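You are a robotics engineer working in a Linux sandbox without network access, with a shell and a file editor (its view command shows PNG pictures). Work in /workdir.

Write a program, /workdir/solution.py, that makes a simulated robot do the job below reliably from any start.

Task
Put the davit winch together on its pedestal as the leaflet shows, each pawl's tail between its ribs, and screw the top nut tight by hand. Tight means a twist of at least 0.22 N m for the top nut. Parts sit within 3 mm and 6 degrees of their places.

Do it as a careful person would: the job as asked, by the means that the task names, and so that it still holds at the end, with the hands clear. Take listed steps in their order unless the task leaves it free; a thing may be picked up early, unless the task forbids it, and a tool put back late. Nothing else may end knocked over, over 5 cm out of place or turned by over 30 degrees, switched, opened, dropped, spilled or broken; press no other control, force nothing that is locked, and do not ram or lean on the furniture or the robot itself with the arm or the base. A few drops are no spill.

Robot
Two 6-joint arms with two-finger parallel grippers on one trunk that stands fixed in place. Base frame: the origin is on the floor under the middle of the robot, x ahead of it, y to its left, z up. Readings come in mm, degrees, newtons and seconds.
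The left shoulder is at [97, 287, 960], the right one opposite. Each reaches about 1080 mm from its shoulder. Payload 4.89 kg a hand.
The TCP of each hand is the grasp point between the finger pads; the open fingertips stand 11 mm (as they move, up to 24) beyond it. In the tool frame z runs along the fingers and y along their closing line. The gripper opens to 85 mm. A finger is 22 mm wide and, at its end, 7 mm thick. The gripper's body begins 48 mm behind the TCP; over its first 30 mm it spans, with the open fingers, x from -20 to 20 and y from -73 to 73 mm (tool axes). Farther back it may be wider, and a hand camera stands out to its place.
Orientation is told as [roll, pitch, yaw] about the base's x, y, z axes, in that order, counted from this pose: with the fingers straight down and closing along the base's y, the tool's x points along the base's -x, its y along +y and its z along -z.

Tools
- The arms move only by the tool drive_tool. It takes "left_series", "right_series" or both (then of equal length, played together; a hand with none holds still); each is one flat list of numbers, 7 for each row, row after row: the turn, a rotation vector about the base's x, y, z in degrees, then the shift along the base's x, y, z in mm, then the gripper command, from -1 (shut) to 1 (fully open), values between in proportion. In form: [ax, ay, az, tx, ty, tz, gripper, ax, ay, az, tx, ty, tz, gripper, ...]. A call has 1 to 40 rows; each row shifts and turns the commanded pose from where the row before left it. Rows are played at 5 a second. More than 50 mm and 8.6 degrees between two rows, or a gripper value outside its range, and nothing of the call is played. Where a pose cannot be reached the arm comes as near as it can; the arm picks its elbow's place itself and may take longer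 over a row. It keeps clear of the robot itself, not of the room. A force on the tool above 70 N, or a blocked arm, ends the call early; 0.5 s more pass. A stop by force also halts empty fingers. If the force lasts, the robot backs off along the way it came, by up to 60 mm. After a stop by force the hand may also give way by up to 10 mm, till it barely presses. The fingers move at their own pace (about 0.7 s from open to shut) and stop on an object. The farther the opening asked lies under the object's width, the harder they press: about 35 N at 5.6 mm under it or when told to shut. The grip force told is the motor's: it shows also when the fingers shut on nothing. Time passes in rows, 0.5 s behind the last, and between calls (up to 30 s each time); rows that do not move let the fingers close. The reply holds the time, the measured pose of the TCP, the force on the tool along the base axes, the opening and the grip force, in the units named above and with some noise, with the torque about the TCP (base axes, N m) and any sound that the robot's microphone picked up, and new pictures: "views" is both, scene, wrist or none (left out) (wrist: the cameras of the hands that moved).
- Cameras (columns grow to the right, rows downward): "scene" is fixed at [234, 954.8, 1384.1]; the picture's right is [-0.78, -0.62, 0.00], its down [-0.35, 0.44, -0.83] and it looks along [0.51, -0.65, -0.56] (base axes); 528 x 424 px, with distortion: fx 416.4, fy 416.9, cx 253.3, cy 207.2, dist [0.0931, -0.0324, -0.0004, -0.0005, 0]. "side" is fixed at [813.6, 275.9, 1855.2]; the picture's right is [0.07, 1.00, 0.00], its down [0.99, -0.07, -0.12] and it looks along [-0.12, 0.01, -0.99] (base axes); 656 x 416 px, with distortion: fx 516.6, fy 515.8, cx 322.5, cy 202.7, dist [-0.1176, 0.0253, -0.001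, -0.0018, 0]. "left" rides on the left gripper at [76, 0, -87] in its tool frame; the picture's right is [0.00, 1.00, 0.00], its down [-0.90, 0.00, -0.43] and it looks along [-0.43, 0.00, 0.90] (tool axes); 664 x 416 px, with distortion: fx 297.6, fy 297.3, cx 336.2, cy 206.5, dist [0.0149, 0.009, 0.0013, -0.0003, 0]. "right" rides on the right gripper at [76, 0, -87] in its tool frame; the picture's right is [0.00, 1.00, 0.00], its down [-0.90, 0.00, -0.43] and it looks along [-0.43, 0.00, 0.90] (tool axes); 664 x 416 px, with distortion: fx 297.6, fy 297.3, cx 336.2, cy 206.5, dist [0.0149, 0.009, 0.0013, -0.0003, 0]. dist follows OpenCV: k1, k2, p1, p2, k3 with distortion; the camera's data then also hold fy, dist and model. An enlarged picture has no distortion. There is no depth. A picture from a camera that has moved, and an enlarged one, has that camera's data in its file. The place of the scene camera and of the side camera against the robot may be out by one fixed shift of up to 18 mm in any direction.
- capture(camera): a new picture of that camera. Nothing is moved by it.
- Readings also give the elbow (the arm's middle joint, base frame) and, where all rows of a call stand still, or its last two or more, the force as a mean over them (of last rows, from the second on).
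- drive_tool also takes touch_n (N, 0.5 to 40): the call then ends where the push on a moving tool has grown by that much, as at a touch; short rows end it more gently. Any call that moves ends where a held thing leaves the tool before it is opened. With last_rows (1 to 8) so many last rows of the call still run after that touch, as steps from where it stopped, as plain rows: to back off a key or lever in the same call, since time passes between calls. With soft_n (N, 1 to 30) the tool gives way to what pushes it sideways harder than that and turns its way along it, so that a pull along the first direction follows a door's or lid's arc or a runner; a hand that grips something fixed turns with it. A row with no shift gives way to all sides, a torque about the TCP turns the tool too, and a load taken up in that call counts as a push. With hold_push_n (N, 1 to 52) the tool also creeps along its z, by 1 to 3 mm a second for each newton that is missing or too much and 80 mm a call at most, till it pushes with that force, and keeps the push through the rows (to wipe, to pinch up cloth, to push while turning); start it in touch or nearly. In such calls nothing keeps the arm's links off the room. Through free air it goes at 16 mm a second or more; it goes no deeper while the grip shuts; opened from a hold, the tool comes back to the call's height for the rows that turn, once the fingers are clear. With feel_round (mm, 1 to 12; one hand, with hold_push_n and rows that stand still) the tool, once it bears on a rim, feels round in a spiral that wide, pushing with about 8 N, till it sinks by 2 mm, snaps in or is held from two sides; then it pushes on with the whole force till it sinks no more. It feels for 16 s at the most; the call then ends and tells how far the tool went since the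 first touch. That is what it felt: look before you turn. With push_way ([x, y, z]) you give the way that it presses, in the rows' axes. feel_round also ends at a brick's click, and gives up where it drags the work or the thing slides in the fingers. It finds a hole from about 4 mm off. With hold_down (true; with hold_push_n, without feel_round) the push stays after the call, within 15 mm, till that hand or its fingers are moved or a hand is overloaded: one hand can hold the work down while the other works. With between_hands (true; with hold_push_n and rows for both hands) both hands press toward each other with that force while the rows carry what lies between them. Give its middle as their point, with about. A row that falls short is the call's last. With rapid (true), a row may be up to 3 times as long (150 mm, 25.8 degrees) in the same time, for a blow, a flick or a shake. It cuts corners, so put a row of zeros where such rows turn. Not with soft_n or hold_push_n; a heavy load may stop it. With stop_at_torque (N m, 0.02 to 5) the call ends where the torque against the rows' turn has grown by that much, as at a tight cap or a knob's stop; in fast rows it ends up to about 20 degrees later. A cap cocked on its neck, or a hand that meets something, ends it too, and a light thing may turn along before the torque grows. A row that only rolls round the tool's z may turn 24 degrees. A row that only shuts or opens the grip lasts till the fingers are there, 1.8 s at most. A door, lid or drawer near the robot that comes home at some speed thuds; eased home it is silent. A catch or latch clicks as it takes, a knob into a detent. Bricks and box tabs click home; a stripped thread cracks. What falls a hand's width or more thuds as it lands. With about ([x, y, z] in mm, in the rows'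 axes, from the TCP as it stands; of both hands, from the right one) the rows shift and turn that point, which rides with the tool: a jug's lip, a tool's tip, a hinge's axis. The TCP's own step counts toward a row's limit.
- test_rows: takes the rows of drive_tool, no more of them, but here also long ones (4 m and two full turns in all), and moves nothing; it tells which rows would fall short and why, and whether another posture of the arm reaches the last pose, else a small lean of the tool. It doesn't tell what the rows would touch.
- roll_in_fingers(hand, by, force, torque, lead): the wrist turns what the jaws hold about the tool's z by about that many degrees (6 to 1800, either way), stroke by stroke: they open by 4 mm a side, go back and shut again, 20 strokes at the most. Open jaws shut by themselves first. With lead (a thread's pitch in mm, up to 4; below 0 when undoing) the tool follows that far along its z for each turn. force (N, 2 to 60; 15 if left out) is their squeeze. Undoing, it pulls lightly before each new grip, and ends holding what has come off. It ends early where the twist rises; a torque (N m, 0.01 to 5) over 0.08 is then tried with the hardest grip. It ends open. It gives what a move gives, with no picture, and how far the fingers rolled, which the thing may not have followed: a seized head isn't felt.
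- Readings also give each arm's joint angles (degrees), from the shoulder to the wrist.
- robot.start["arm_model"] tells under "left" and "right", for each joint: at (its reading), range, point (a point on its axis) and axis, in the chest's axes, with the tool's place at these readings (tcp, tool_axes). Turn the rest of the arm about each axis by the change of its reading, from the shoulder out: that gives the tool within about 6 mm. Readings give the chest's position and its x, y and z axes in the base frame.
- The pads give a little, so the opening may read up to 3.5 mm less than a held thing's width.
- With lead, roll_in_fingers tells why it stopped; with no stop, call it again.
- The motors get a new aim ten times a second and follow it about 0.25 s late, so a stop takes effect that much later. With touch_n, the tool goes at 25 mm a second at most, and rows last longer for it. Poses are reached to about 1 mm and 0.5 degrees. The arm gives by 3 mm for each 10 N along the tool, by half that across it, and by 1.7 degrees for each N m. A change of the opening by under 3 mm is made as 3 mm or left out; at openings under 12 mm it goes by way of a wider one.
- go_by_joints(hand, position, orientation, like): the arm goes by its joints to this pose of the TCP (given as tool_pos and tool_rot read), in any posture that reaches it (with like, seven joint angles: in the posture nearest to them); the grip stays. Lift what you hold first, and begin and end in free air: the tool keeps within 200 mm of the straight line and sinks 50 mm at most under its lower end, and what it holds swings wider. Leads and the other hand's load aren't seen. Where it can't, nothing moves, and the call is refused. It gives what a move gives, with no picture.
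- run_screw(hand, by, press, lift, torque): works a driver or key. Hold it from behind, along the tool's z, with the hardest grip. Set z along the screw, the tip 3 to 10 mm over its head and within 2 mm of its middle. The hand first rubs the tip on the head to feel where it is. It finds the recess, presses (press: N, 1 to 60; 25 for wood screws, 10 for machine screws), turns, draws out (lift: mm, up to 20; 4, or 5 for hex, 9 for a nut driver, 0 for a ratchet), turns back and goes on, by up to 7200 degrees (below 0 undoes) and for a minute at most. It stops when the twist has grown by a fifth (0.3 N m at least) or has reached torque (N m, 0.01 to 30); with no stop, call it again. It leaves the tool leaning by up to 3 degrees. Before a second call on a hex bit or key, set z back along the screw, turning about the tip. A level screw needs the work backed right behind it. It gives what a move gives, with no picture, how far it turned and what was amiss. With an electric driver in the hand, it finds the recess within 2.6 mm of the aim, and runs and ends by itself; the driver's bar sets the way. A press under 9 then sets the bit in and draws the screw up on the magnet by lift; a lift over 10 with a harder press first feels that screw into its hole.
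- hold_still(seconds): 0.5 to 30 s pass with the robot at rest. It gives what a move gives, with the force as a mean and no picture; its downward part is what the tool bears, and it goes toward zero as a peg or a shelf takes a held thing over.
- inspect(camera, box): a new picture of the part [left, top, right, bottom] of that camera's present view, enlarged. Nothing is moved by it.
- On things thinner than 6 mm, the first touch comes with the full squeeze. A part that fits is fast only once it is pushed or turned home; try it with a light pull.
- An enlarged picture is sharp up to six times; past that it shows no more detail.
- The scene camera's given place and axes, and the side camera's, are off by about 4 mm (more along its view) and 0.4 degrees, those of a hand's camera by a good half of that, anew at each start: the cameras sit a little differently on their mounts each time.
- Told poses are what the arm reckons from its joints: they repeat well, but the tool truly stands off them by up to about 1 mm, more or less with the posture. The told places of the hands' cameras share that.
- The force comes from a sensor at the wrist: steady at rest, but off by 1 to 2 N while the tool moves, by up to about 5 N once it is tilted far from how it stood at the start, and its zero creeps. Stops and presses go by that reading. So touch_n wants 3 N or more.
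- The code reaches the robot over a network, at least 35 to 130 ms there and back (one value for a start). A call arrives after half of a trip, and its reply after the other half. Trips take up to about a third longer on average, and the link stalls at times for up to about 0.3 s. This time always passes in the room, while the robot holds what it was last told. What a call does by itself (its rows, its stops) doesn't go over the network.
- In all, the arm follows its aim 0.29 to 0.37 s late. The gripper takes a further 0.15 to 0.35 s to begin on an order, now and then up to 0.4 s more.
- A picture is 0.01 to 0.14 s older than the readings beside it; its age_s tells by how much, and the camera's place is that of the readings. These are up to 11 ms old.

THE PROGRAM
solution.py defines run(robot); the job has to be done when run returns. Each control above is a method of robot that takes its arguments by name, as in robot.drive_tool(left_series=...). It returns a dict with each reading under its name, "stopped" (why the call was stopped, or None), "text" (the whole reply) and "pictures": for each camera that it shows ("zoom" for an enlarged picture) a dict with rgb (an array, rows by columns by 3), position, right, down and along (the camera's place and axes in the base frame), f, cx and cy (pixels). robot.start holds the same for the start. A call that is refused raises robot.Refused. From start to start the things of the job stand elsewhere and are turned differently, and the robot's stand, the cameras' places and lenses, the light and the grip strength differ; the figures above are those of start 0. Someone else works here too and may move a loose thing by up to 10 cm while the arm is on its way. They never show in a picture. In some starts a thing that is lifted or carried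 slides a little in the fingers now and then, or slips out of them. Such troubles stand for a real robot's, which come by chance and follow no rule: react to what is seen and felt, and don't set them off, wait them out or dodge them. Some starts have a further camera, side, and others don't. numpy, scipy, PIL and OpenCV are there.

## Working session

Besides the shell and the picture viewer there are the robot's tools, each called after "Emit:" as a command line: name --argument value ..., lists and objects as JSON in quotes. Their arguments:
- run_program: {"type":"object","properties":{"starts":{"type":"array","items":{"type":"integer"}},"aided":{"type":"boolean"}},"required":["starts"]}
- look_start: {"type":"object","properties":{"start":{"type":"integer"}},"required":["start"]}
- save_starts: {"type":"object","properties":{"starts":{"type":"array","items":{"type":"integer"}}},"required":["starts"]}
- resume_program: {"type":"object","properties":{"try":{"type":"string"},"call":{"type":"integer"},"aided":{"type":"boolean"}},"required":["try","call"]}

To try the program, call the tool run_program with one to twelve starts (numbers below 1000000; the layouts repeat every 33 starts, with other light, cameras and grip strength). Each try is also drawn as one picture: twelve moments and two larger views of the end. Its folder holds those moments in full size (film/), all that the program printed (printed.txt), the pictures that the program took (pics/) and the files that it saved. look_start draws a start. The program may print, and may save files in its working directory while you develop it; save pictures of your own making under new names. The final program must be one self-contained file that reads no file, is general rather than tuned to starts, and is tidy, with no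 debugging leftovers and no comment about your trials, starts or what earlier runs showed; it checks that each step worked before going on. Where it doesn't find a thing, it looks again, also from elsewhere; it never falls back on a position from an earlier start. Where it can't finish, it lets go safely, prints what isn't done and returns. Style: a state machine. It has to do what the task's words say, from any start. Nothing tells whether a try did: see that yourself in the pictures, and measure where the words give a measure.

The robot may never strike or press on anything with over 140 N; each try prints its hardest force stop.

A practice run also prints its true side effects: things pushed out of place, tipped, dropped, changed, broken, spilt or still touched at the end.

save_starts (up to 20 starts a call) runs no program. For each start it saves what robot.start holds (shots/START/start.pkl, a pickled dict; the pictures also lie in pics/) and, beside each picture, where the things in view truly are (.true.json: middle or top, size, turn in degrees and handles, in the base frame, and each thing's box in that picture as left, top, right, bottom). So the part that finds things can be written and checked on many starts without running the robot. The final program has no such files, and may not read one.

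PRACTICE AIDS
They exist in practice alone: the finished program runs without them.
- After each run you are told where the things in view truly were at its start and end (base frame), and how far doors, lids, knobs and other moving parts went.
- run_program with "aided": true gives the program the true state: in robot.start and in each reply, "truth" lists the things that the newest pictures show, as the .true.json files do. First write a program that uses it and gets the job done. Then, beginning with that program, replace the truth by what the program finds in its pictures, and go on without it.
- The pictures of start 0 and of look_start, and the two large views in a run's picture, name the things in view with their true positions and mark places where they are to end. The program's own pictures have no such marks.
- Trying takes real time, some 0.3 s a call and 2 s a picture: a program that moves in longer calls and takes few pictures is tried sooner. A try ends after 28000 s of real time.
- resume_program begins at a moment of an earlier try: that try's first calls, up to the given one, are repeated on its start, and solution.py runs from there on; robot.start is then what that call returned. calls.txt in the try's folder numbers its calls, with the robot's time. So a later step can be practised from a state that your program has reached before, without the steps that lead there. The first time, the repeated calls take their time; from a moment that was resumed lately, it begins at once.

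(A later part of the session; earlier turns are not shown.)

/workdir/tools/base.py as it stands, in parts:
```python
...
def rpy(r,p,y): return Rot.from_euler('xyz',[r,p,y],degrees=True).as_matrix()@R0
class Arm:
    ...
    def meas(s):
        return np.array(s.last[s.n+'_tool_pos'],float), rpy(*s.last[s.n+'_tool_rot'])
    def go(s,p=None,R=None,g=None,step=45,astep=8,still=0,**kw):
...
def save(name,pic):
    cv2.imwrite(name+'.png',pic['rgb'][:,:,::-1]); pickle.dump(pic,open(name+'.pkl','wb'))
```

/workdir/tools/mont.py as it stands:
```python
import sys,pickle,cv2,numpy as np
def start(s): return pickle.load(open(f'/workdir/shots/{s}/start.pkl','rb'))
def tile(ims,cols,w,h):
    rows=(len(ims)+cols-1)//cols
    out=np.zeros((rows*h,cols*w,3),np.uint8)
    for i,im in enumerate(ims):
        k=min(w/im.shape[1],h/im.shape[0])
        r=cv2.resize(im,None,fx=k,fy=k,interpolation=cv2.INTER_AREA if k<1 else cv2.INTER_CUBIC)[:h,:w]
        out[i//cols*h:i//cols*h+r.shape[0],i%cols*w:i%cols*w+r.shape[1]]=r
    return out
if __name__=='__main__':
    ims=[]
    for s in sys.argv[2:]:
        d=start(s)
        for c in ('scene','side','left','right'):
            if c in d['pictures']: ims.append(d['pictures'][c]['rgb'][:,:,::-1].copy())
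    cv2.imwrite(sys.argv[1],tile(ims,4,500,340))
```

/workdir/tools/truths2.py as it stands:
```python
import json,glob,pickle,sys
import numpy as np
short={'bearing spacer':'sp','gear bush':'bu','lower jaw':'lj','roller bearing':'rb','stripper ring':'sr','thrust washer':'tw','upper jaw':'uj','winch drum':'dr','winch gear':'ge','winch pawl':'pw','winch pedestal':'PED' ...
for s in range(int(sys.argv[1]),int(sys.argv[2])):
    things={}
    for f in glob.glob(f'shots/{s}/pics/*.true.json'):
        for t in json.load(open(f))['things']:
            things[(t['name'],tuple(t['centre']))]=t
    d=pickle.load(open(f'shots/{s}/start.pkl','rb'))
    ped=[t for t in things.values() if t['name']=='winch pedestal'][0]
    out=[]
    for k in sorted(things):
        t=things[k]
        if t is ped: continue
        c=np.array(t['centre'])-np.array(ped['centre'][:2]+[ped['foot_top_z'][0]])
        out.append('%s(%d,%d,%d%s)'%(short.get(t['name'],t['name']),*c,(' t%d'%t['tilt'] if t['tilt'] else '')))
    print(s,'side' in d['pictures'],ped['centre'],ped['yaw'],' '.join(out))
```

View /workdir/v/leaf.png

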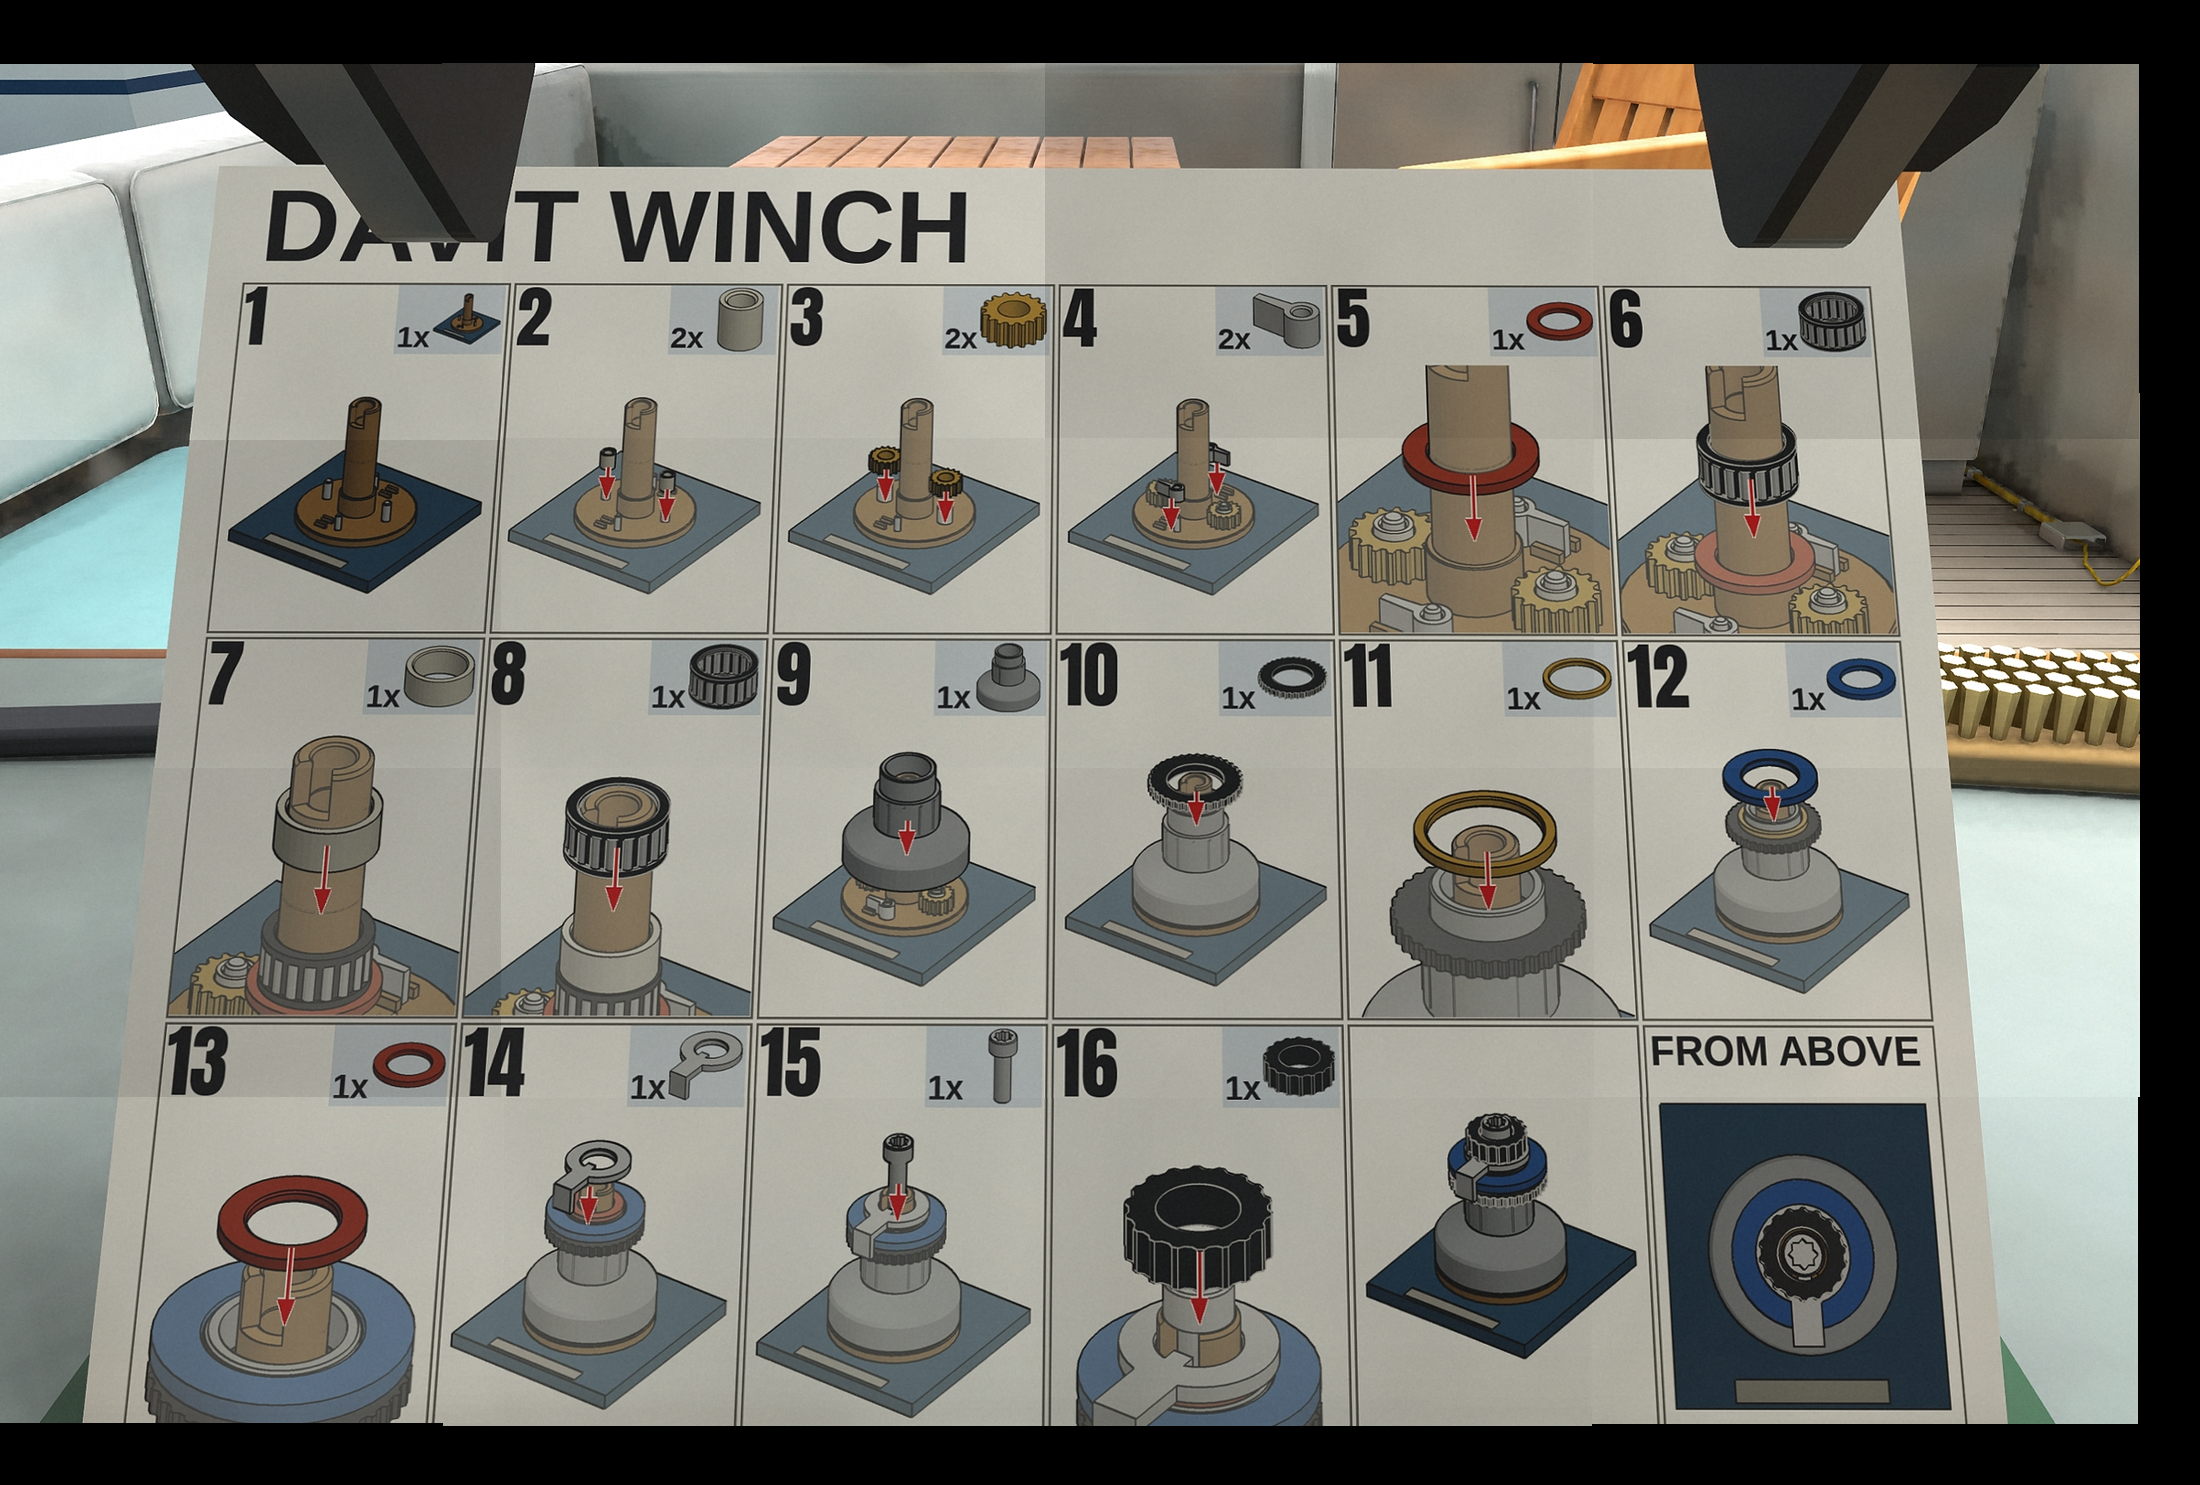

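```bash
cd /workdir; cat >> tools/base.py <<'E'
CAM=np.array([76.,0,-87]); ALONG=np.array([-0.43,0,0.903])
def look(arm,pt,dist,yaw,pitch=0,**kw):
    R=Rot.from_euler('z',yaw,degrees=True).as_matrix()@rpy(0,pitch,0)
    p=np.array(pt,float)-R@(CAM+ALONG*dist)
    return arm.go(p,R,still=1,**kw)
def zoom(robot,arm,pt,half,name):
    p,R=arm.meas()
    c=p+R@CAM; al=R@ALONG; rt=R@np.array([0,1,0]); dn=np.cross(al,rt)
    d=np.array(pt,float)-c; z=d@al
    u=336+297.6*(d@rt)/z; v=206+297.6*(d@dn)/z; h=half*297.6/z
    box=[max(0,u-h*1.6),max(0,v-h),min(664,u+h*1.6),min(416,v+h)]
    r=robot.inspect(camera=arm.n,box=[int(b) for b in box]); save(name,r['pictures']['zoom'])
E
cat tools/base.py - > solution.py <<'E'
def run(robot):
    L=Arm(robot,'left'); Rr=Arm(robot,'right')
    P=[748,137,745]
    look(L,P,300,0,25); zoom(robot,L,P,65,'p0'); zoom(robot,L,[748,137,863],20,'p0t')
    look(L,P,300,0,0); zoom(robot,L,P,50,'p1');zoom(robot,L,[748,137,850],25,'p1t')
    look(L,P,300,-90,0); zoom(robot,L,P,50,'p2');zoom(robot,L,[748,137,850],25,'p2t')
    look(L,[748,137,790],260,0,-35); zoom(robot,L,[748,137,795],80,'p3');zoom(robot,L,[748,137,755],35,'p3b');zoom(robot,L,[748,137,850],25,'p3t')
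    L.go([600,300,1000],rpy(0,0,0))
    for n,pt,h in [('sr',[639,352,739],45),('uj',[674,473,743],55),('nut',[765,295,745],40),('lj',[855,330,745],55),('dr',[910,489,779],70)]:
        look(L,pt,260,0,25); zoom(robot,L,pt,h,n+'0')
        look(L,pt,260,0,-20); zoom(robot,L,pt,h,n+'1')
    L.go([600,400,1000],rpy(0,0,0))
    for n,pt,h in [('bu',[660,5,742],20),('pw',[660,-107,740],22),('ge',[720,5,740],24),('rb',[795,0,744],30),('tw',[873,0,743],35),('sp',[725,-127,742],30),('sh',[745,-195,770],50),('fa',[860,-180,755],55)]:
        look(Rr,pt,250,0,25); zoom(robot,Rr,pt,h,n+'0')
        look(Rr,pt,250,0,-20); zoom(robot,Rr,pt,h,n+'1')
E
```

```text
(no output)
```

Emit:
run_program --starts '[1]'

```text
start 1: the program ran to its end; ended at 72 s after 67 calls; force stops 0; side effects: none; picture: runs/006_start1/film.png
truly, at the start (base frame, mm): winch pedestal middle [748.0, 137.0, 794.0], turned -92.0 degrees; gear bush middle [660.0, 5.0, 742.0], turned -90.0 degrees; winch gear middle [720.0, 5.0, 740.0], turned -90.0 degrees; winch pawl middle [660.0, -107.0, 740.0], turned -90.0 degrees; roller bearing middle [795.0, 0.0, 744.0], turned -90.0 degrees; thrust washer middle [873.0, 0.0, 743.0], turned -90.0 degrees; gear bush middle [660.0, -45.0, 742.0], turned -90.0 degrees; winch gear middle [720.0, -60.0, 740.0], turned -90.0 degrees; winch pawl middle [660.0, -177.0, 740.0], turned -90.0 degrees; roller bearing middle [795.0, -75.0, 744.0], turned -90.0 degrees; thrust washer middle [873.0, -80.0, 743.0], turned -90.0 degrees; bearing spacer middle [725.0, -127.0, 742.0], turned -90.0 degrees; winch drum middle [910.0, 489.0, 779.0], turned -14.0 degrees; lower jaw middle [855.0, 330.0, 745.0], turned -90.0 degrees; stripper ring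 middle [639.0, 352.0, 739.0], turned -66.0 degrees; upper jaw middle [674.0, 473.0, 743.0], turned -121.0 degrees
truly, at the end (base frame, mm): winch pedestal middle [748.0, 137.0, 794.0], turned -92.0 degrees; gear bush middle [660.0, 5.0, 742.0], turned -90.0 degrees; winch gear middle [720.0, 5.0, 740.0], turned -90.0 degrees; winch pawl middle [660.0, -107.0, 740.0], turned -90.0 degrees; roller bearing middle [795.0, 0.0, 744.0], turned -90.0 degrees; thrust washer middle [873.0, 0.0, 743.0], turned -90.0 degrees; gear bush middle [660.0, -45.0, 742.0], turned -90.0 degrees; winch gear middle [720.0, -60.0, 740.0], turned -90.0 degrees; winch pawl middle [660.0, -177.0, 740.0], turned -90.0 degrees; roller bearing middle [795.0, -75.0, 744.0], turned -90.0 degrees; thrust washer middle [873.0, -80.0, 743.0], turned -90.0 degrees; bearing spacer middle [725.0, -127.0, 742.0], turned -90.0 degrees; winch drum middle [910.0, 489.0, 779.0], turned -14.0 degrees; lower jaw middle [855.0, 330.0, 745.0], turned -90.0 degrees; stripper ring middle [639.0, 352.0, 739.0], turned -66.0 degrees; upper jaw middle [674.0, 473.0, 743.0], turned -121.0 degrees
```

```bash
cd /workdir; cat > tools/tl.py <<'E'
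import sys,cv2,os
sys.path.insert(0,'/workdir/tools')
from mont import tile
# usage: tl.py out cols w h files...
ims=[]
for f in sys.argv[5:]:
    im=cv2.imread(f); cv2.putText(im,os.path.basename(f)[:-4],(4,18),0,0.6,(0,255,255),2); ims.append(im)
cv2.imwrite(sys.argv[1],tile(ims,int(sys.argv[2]),int(sys.argv[3]),int(sys.argv[4])))
E
cd runs/006_start1; python3 ../../tools/tl.py ../../v/m.png 3 664 416 p0.png p1.png p2.png p0t.png p1t.png p2t.png p3.png p3b.png p3t.png
```

```text
(no output)
```

View /workdir/v/m.png

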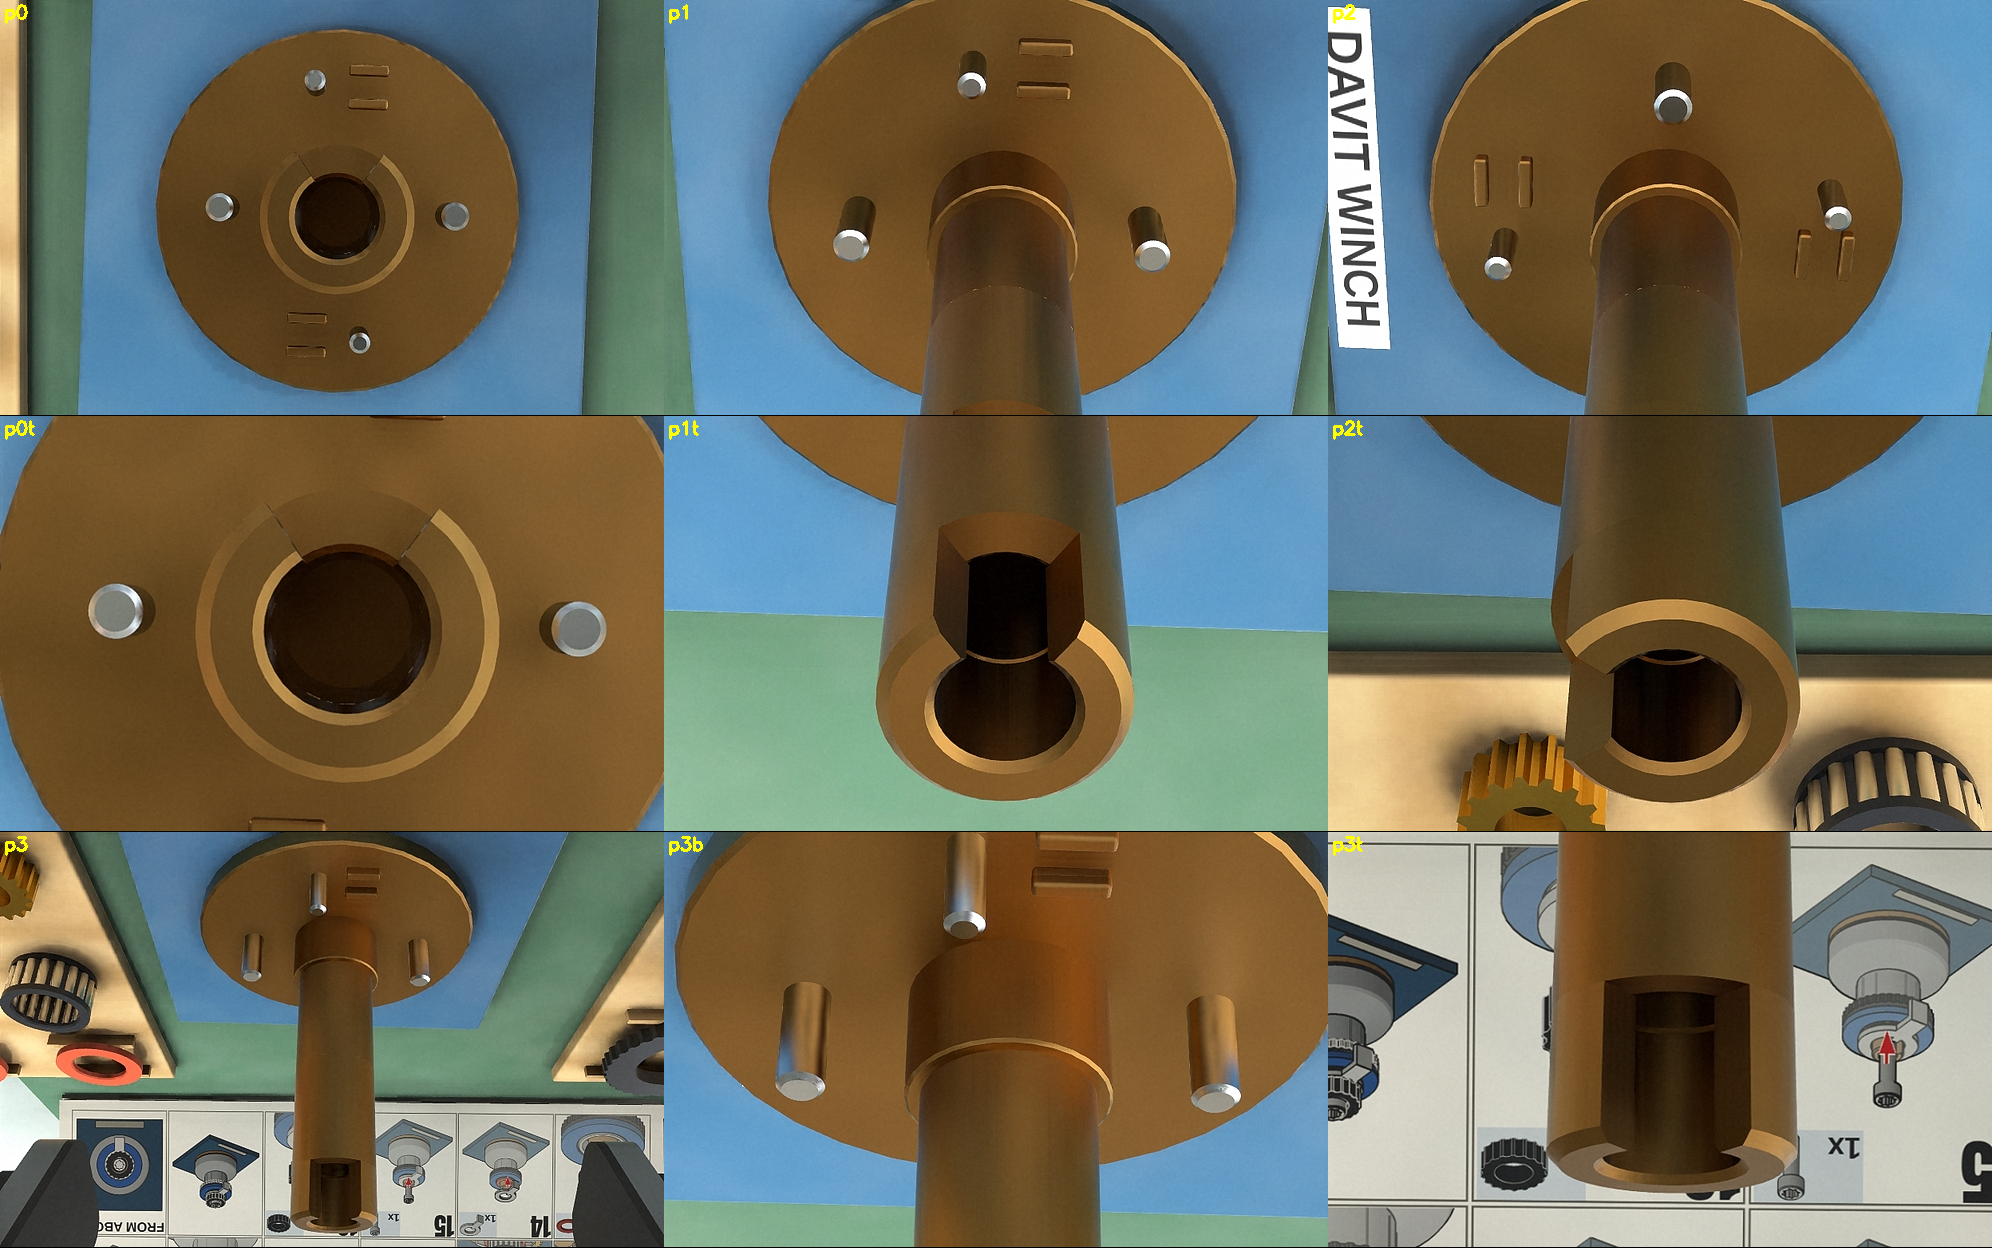

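```bash
cd /workdir/runs/006_start1; python3 ../../tools/tl.py ../../v/m.png 4 500 313 bu0.png bu1.png pw0.png pw1.png ge0.png ge1.png rb0.png rb1.png tw0.png tw1.png sp0.png sp1.png sh0.png sh1.png fa0.png fa1.png;  python3 ../../tools/tl.py ../../v/m2.png 4 500 313 sr0.png sr1.png uj0.png uj1.png nut0.png nut1.png lj0.png lj1.png dr0.png dr1.png
```

```text
(no output)
```

View /workdir/v/m.png

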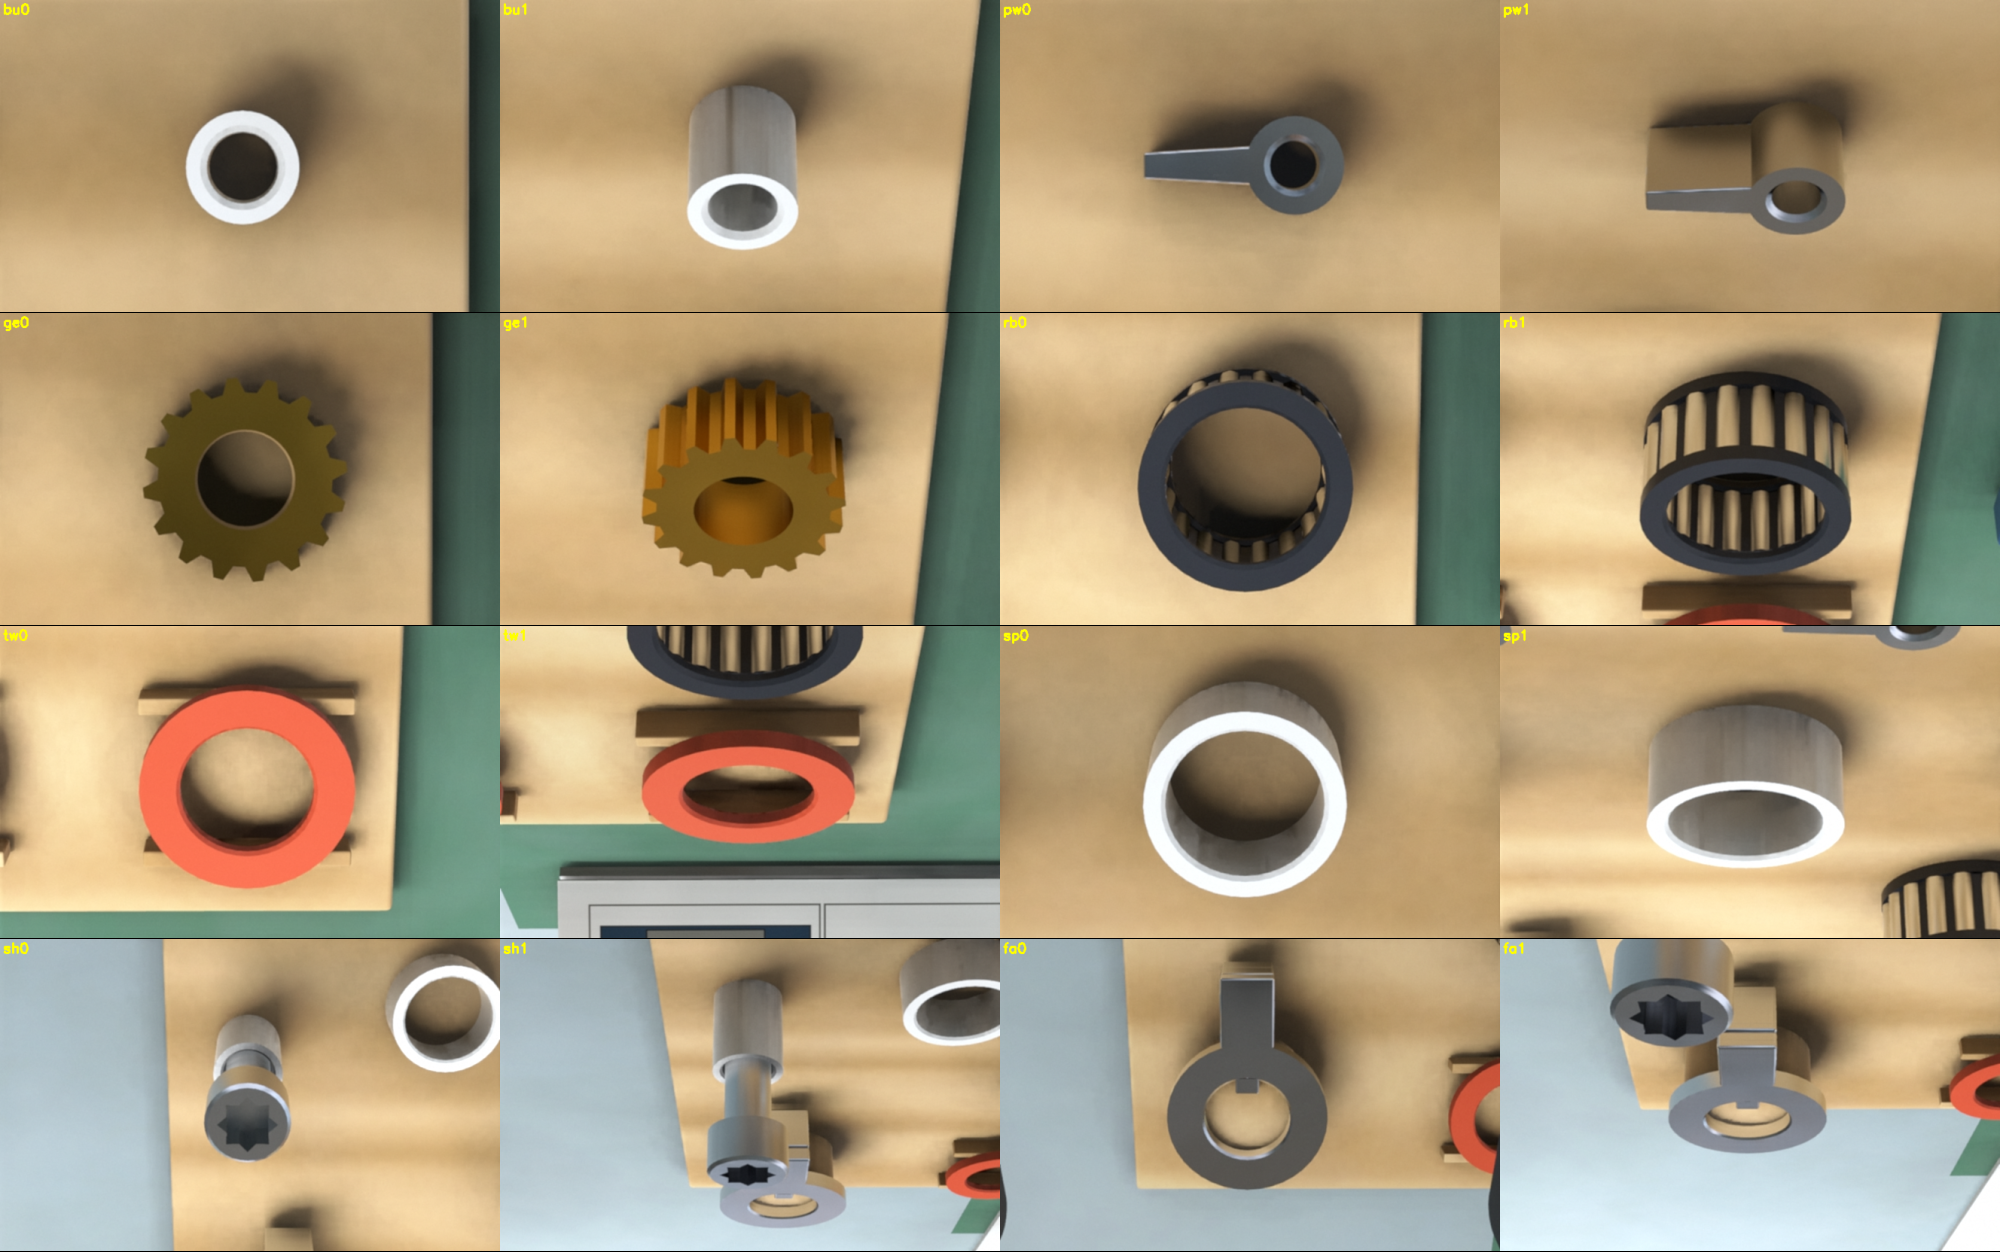

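View /workdir/v/m2.png

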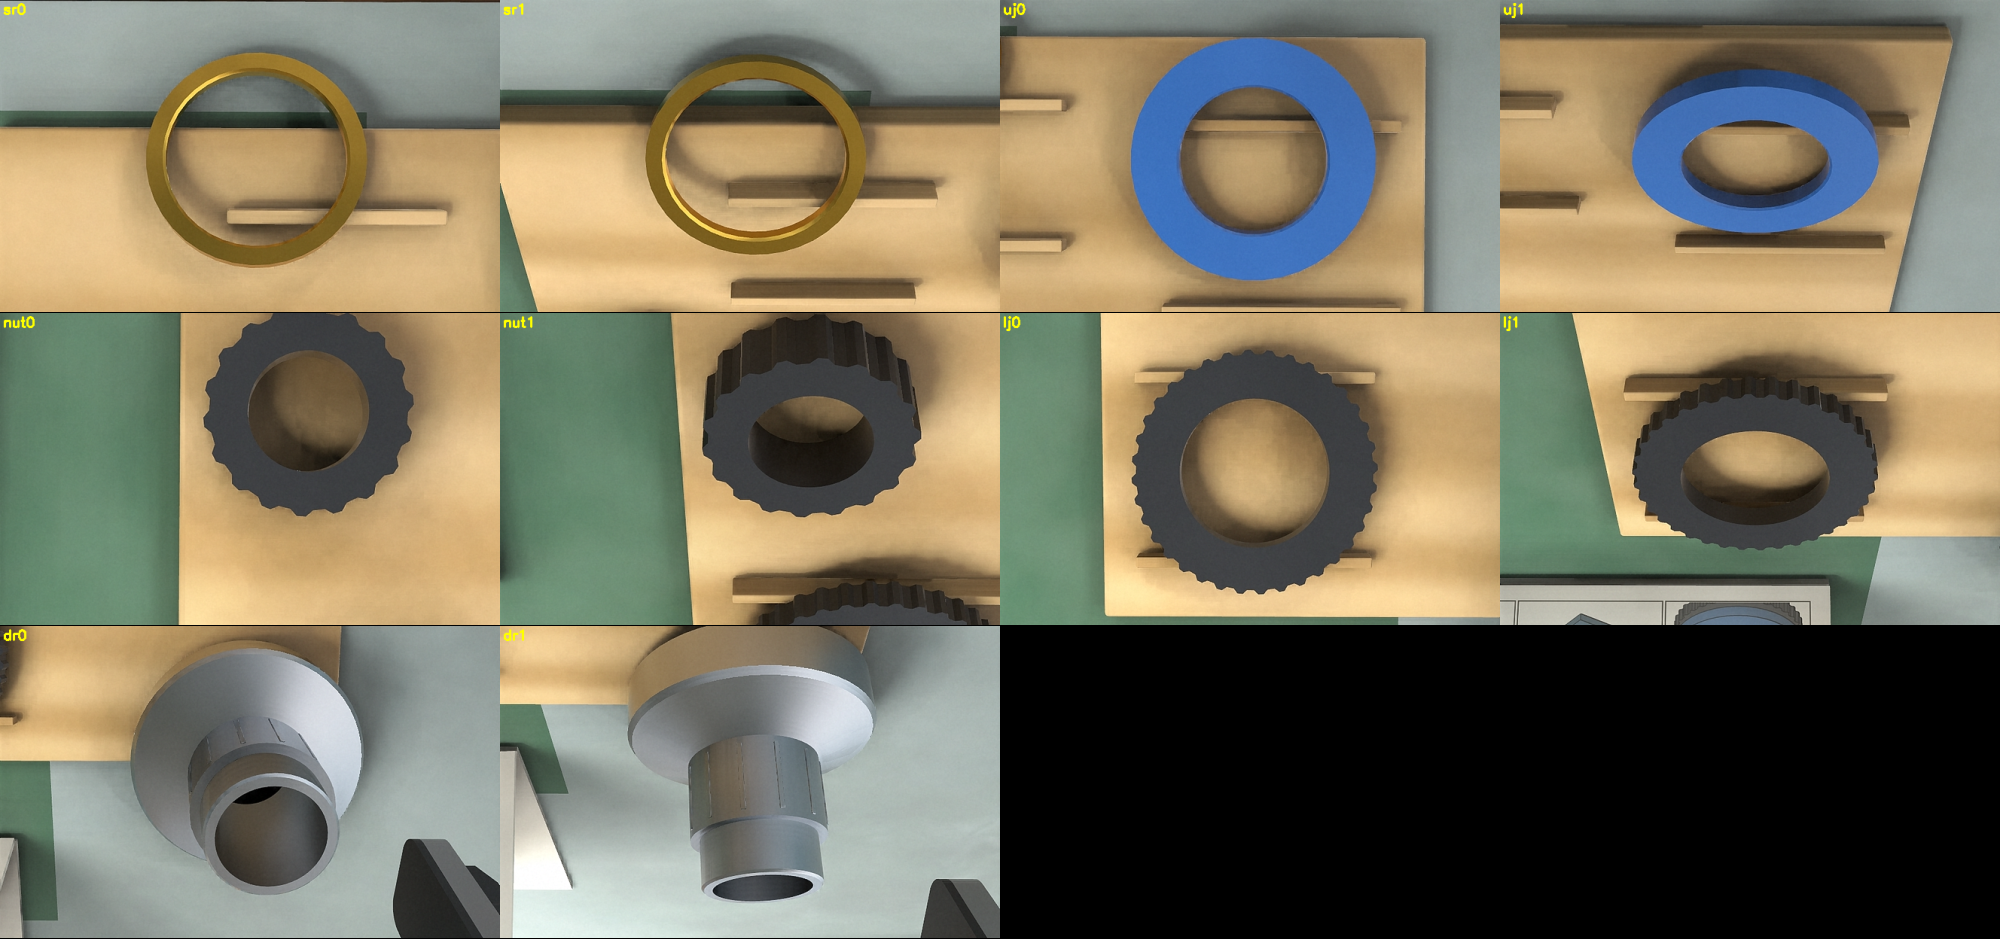

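```bash
cd /workdir
cat > tools/mounts.py <<'E'
import sys; sys.path.insert(0,'tools')
from base import *
from mont import *
ims=[]
for s in range(33):
    d=start(s)
    o=[]
    for h in ('left','right'):
        p=d['pictures'][h]; R=rpy(*d[h+'_tool_rot']); t=R.T@(p['position']-np.array(d[h+'_tool_pos'])); a=R.T@p['along']; r=R.T@p['right']
        o.append('%s %s %s f%.0f %s'%(np.round(t,1),np.round(a,3),np.round(r,3),p['f'],p['rgb'].shape[:2]))
    if s<12: print(s,*o)
    ims.append(d['pictures']['left']['rgb'][:,:,::-1].copy())
cv2.imwrite('v/m.png',tile(ims,6,332,208))
E
python3 tools/mounts.py
```

```text
0 [ 77.4  -0.5 -86.6] [-0.43   0.     0.903] [0.002 1.    0.001] f298 (416, 664) [ 74.4  -0.1 -87.4] [-0.429  0.     0.903] [0.003 1.    0.001] f298 (416, 664)
1 [ 74.4  -0.4 -86.6] [-0.429  0.001  0.903] [ 0.001  1.    -0.   ] f298 (416, 664) [ 76.3   0.2 -87.2] [-0.429  0.001  0.903] [-0.     1.    -0.001] f298 (416, 664)
2 [ 74.7  -1.4 -86.5] [-0.431  0.002  0.902] [ 0.001  1.    -0.002] f298 (416, 664) [ 76.    1.  -87.3] [-0.432  0.002  0.902] [ 0.     1.    -0.002] f298 (416, 664)
3 [ 76.7  -0.5 -86.9] [-0.43  -0.002  0.903] [-0.     1.     0.002] f298 (416, 664) [ 74.6   0.4 -87.3] [-0.43  -0.001  0.903] [0.    1.    0.001] f298 (416, 664)
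4 [ 76.9  -1.5 -86.6] [-0.429 -0.001  0.903] [-0.002  1.     0.   ] f298 (416, 664) [ 74.5   0.5 -87.2] [-0.429 -0.     0.903] [-0.002  1.    -0.   ] f298 (416, 664)
5 [ 75.   -1.1 -86.6] [-0.43  -0.001  0.903] [-0.002  1.     0.   ] f298 (416, 664) [ 75.8   0.8 -87.4] [-0.43  -0.001  0.903] [-0.002  1.     0.   ] f298 (416, 664)
6 [ 76.3   1.6 -86.7] [-0.43  -0.002  0.903] [-0.     1.     0.002] f298 (416, 664) [ 75.7  -1.  -87.3] [-0.43  -0.001  0.903] [-0.001  1.     0.001] f298 (416, 664)
7 [ 74.9  -1.4 -86.6] [-0.43  -0.002  0.903] [-0.     1.     0.002] f298 (416, 664) [ 76.    1.  -87.3] [-0.431 -0.001  0.903] [0.    1.    0.001] f298 (416, 664)
8 [ 74.8  -1.2 -86.8] [-0.432 -0.002  0.902] [0.001 1.    0.002] f298 (416, 664) [ 76.4   1.1 -87.3] [-0.432 -0.001  0.902] [-0.     1.     0.001] f298 (416, 664)
9 [ 77.    0.4 -86.8] [-0.431 -0.001  0.902] [0.002 1.    0.002] f298 (416, 664) [ 75.1  -0.6 -87.3] [-0.431 -0.     0.903] [0.002 1.    0.001] f298 (416, 664)
10 [ 75.3  -1.2 -86.7] [-0.431 -0.001  0.903] [0.001 1.    0.001] f298 (416, 664) [ 75.6   0.9 -87.2] [-0.431  0.     0.902] [0.001 1.    0.   ] f298 (416, 664)
11 [ 75.8   1.2 -87. ] [-0.43   0.002  0.903] [ 0.001  1.    -0.002] f298 (416, 664) [ 75.7  -0.6 -87.3] [-0.43   0.001  0.903] [ 0.     1.    -0.001] f298 (416, 664)
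```

View /workdir/v/m.png

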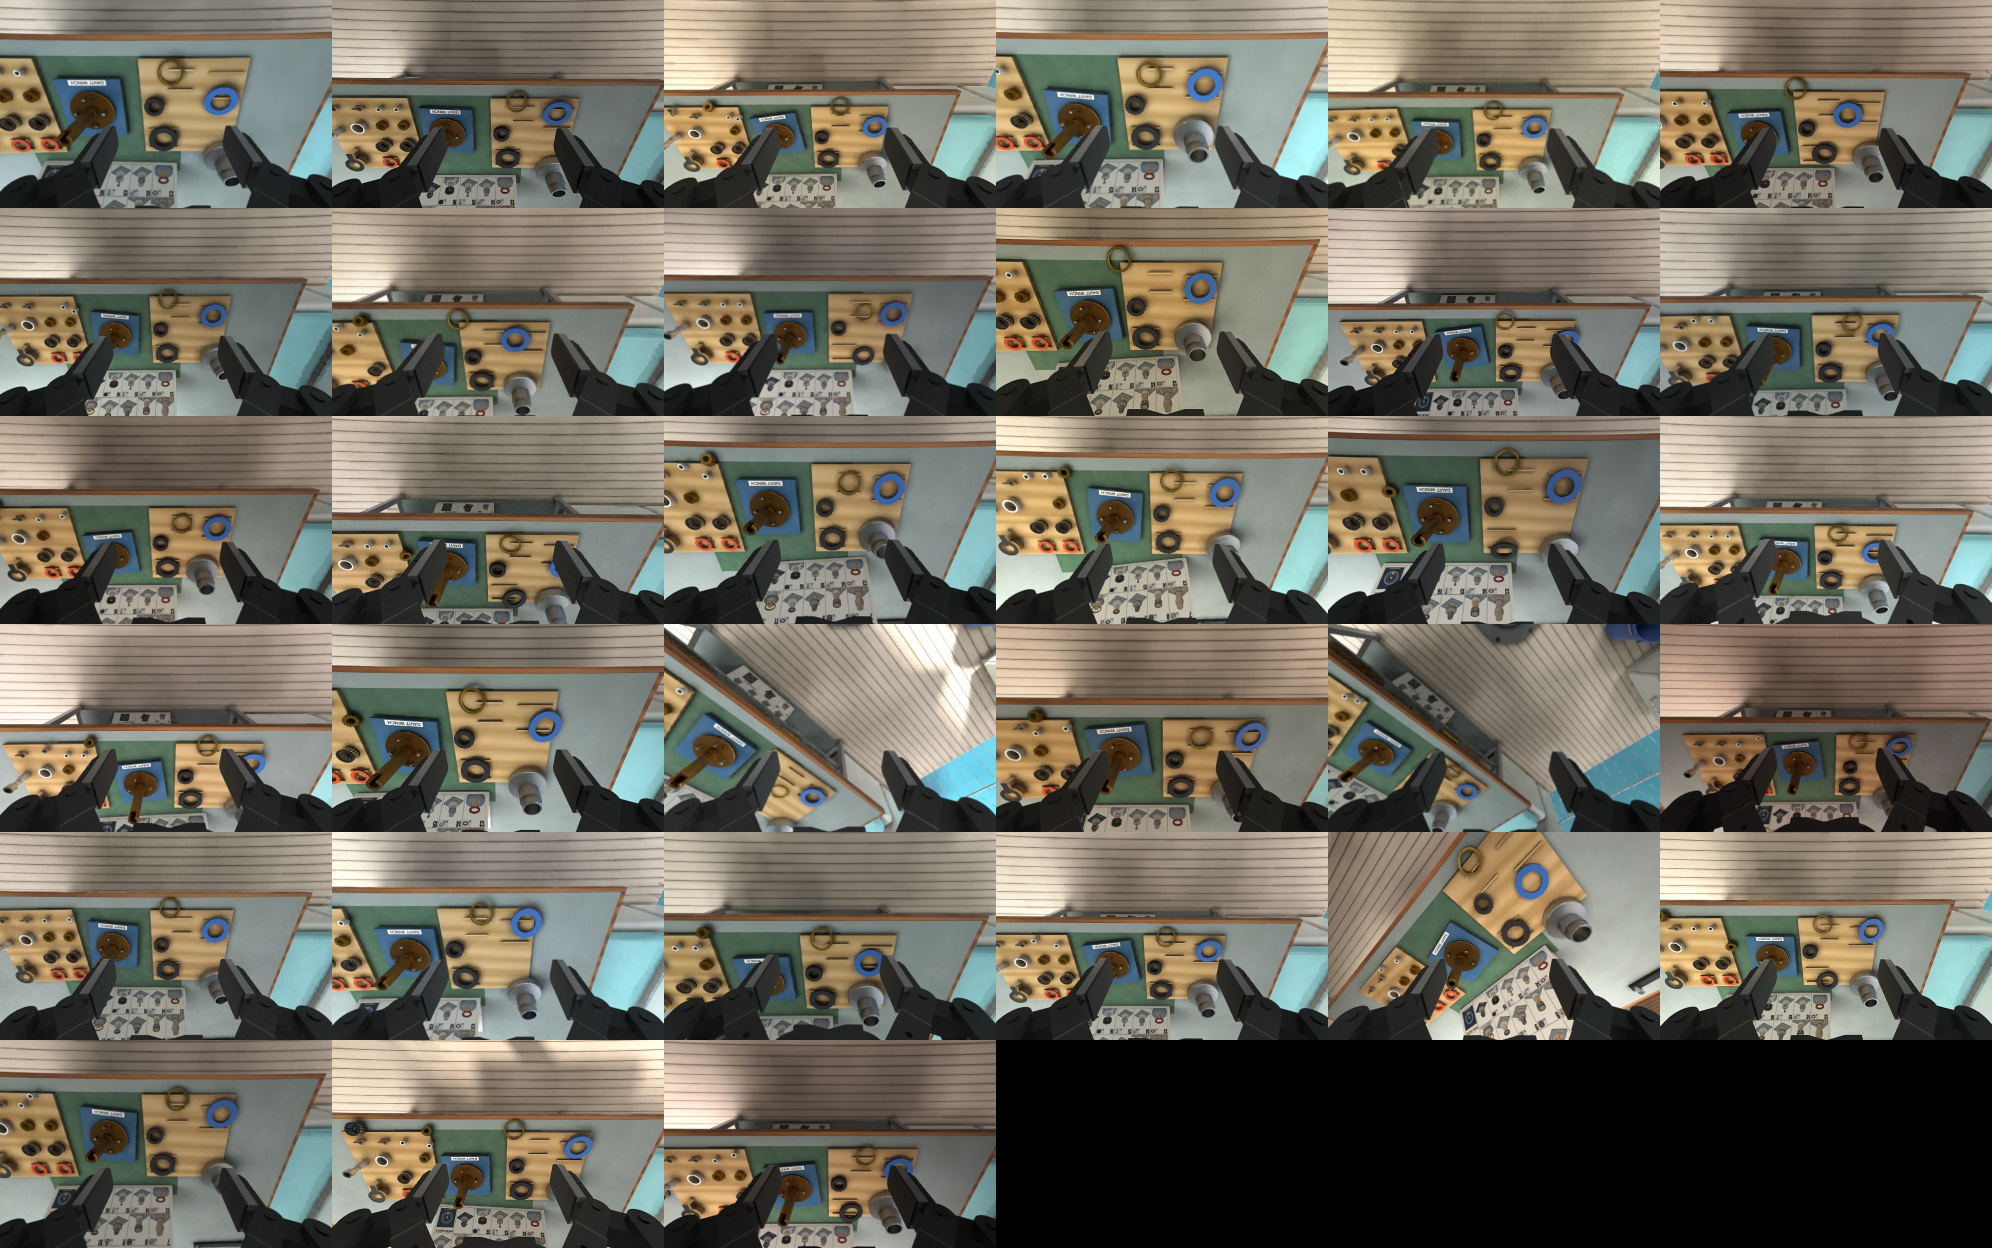

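```bash
cd /workdir; python3 - <<'E'
s=open('tools/base.py').read()
s=s.replace("r=robot.inspect(camera=arm.n,box=[int(b) for b in box]); save(name,r['pictures']['zoom'])",
"r=robot.inspect(camera=arm.n,box=[int(b) for b in box]); z=dict(r['pictures']['zoom']); z['tool']=(p,R); z['hand']=arm.n; z['reply']={k:v for k,v in r.items() if k!='pictures'}; z['last']={k:v for k,v in arm.last.items() if k!='pictures'}; z['box']=box; save(name,z)")
s=s.replace("return arm.go(p,R,still=1,**kw)","return arm.go(p,R,still=3,**kw)")
open('tools/base.py','w').write(s)
E
cat tools/base.py - > solution.py <<'E'
def run(robot):
    L=Arm(robot,'left'); Rr=Arm(robot,'right')
    P=[748,137,790]
    for A,off,home in ((L,-20,[550,450,1050]),(Rr,40,[550,-300,1050])):
        k=0
        for yaw,pitch,d in [(0,25,260),(0,0,260),(0,-25,260),(-60,0,260),(-60,25,260),(-120,25,260),(-120,10,260),(0,25,330),(60,0,260),(60,25,260),(120,25,260),(120,10,260),(0,25,260)]:
            look(A,P,d,yaw+off,pitch); zoom(robot,A,P,75,'%s%02d'%(A.n,k)); k+=1
        A.go(home,rpy(0,0,0))
E
```

```text
(no output)
```

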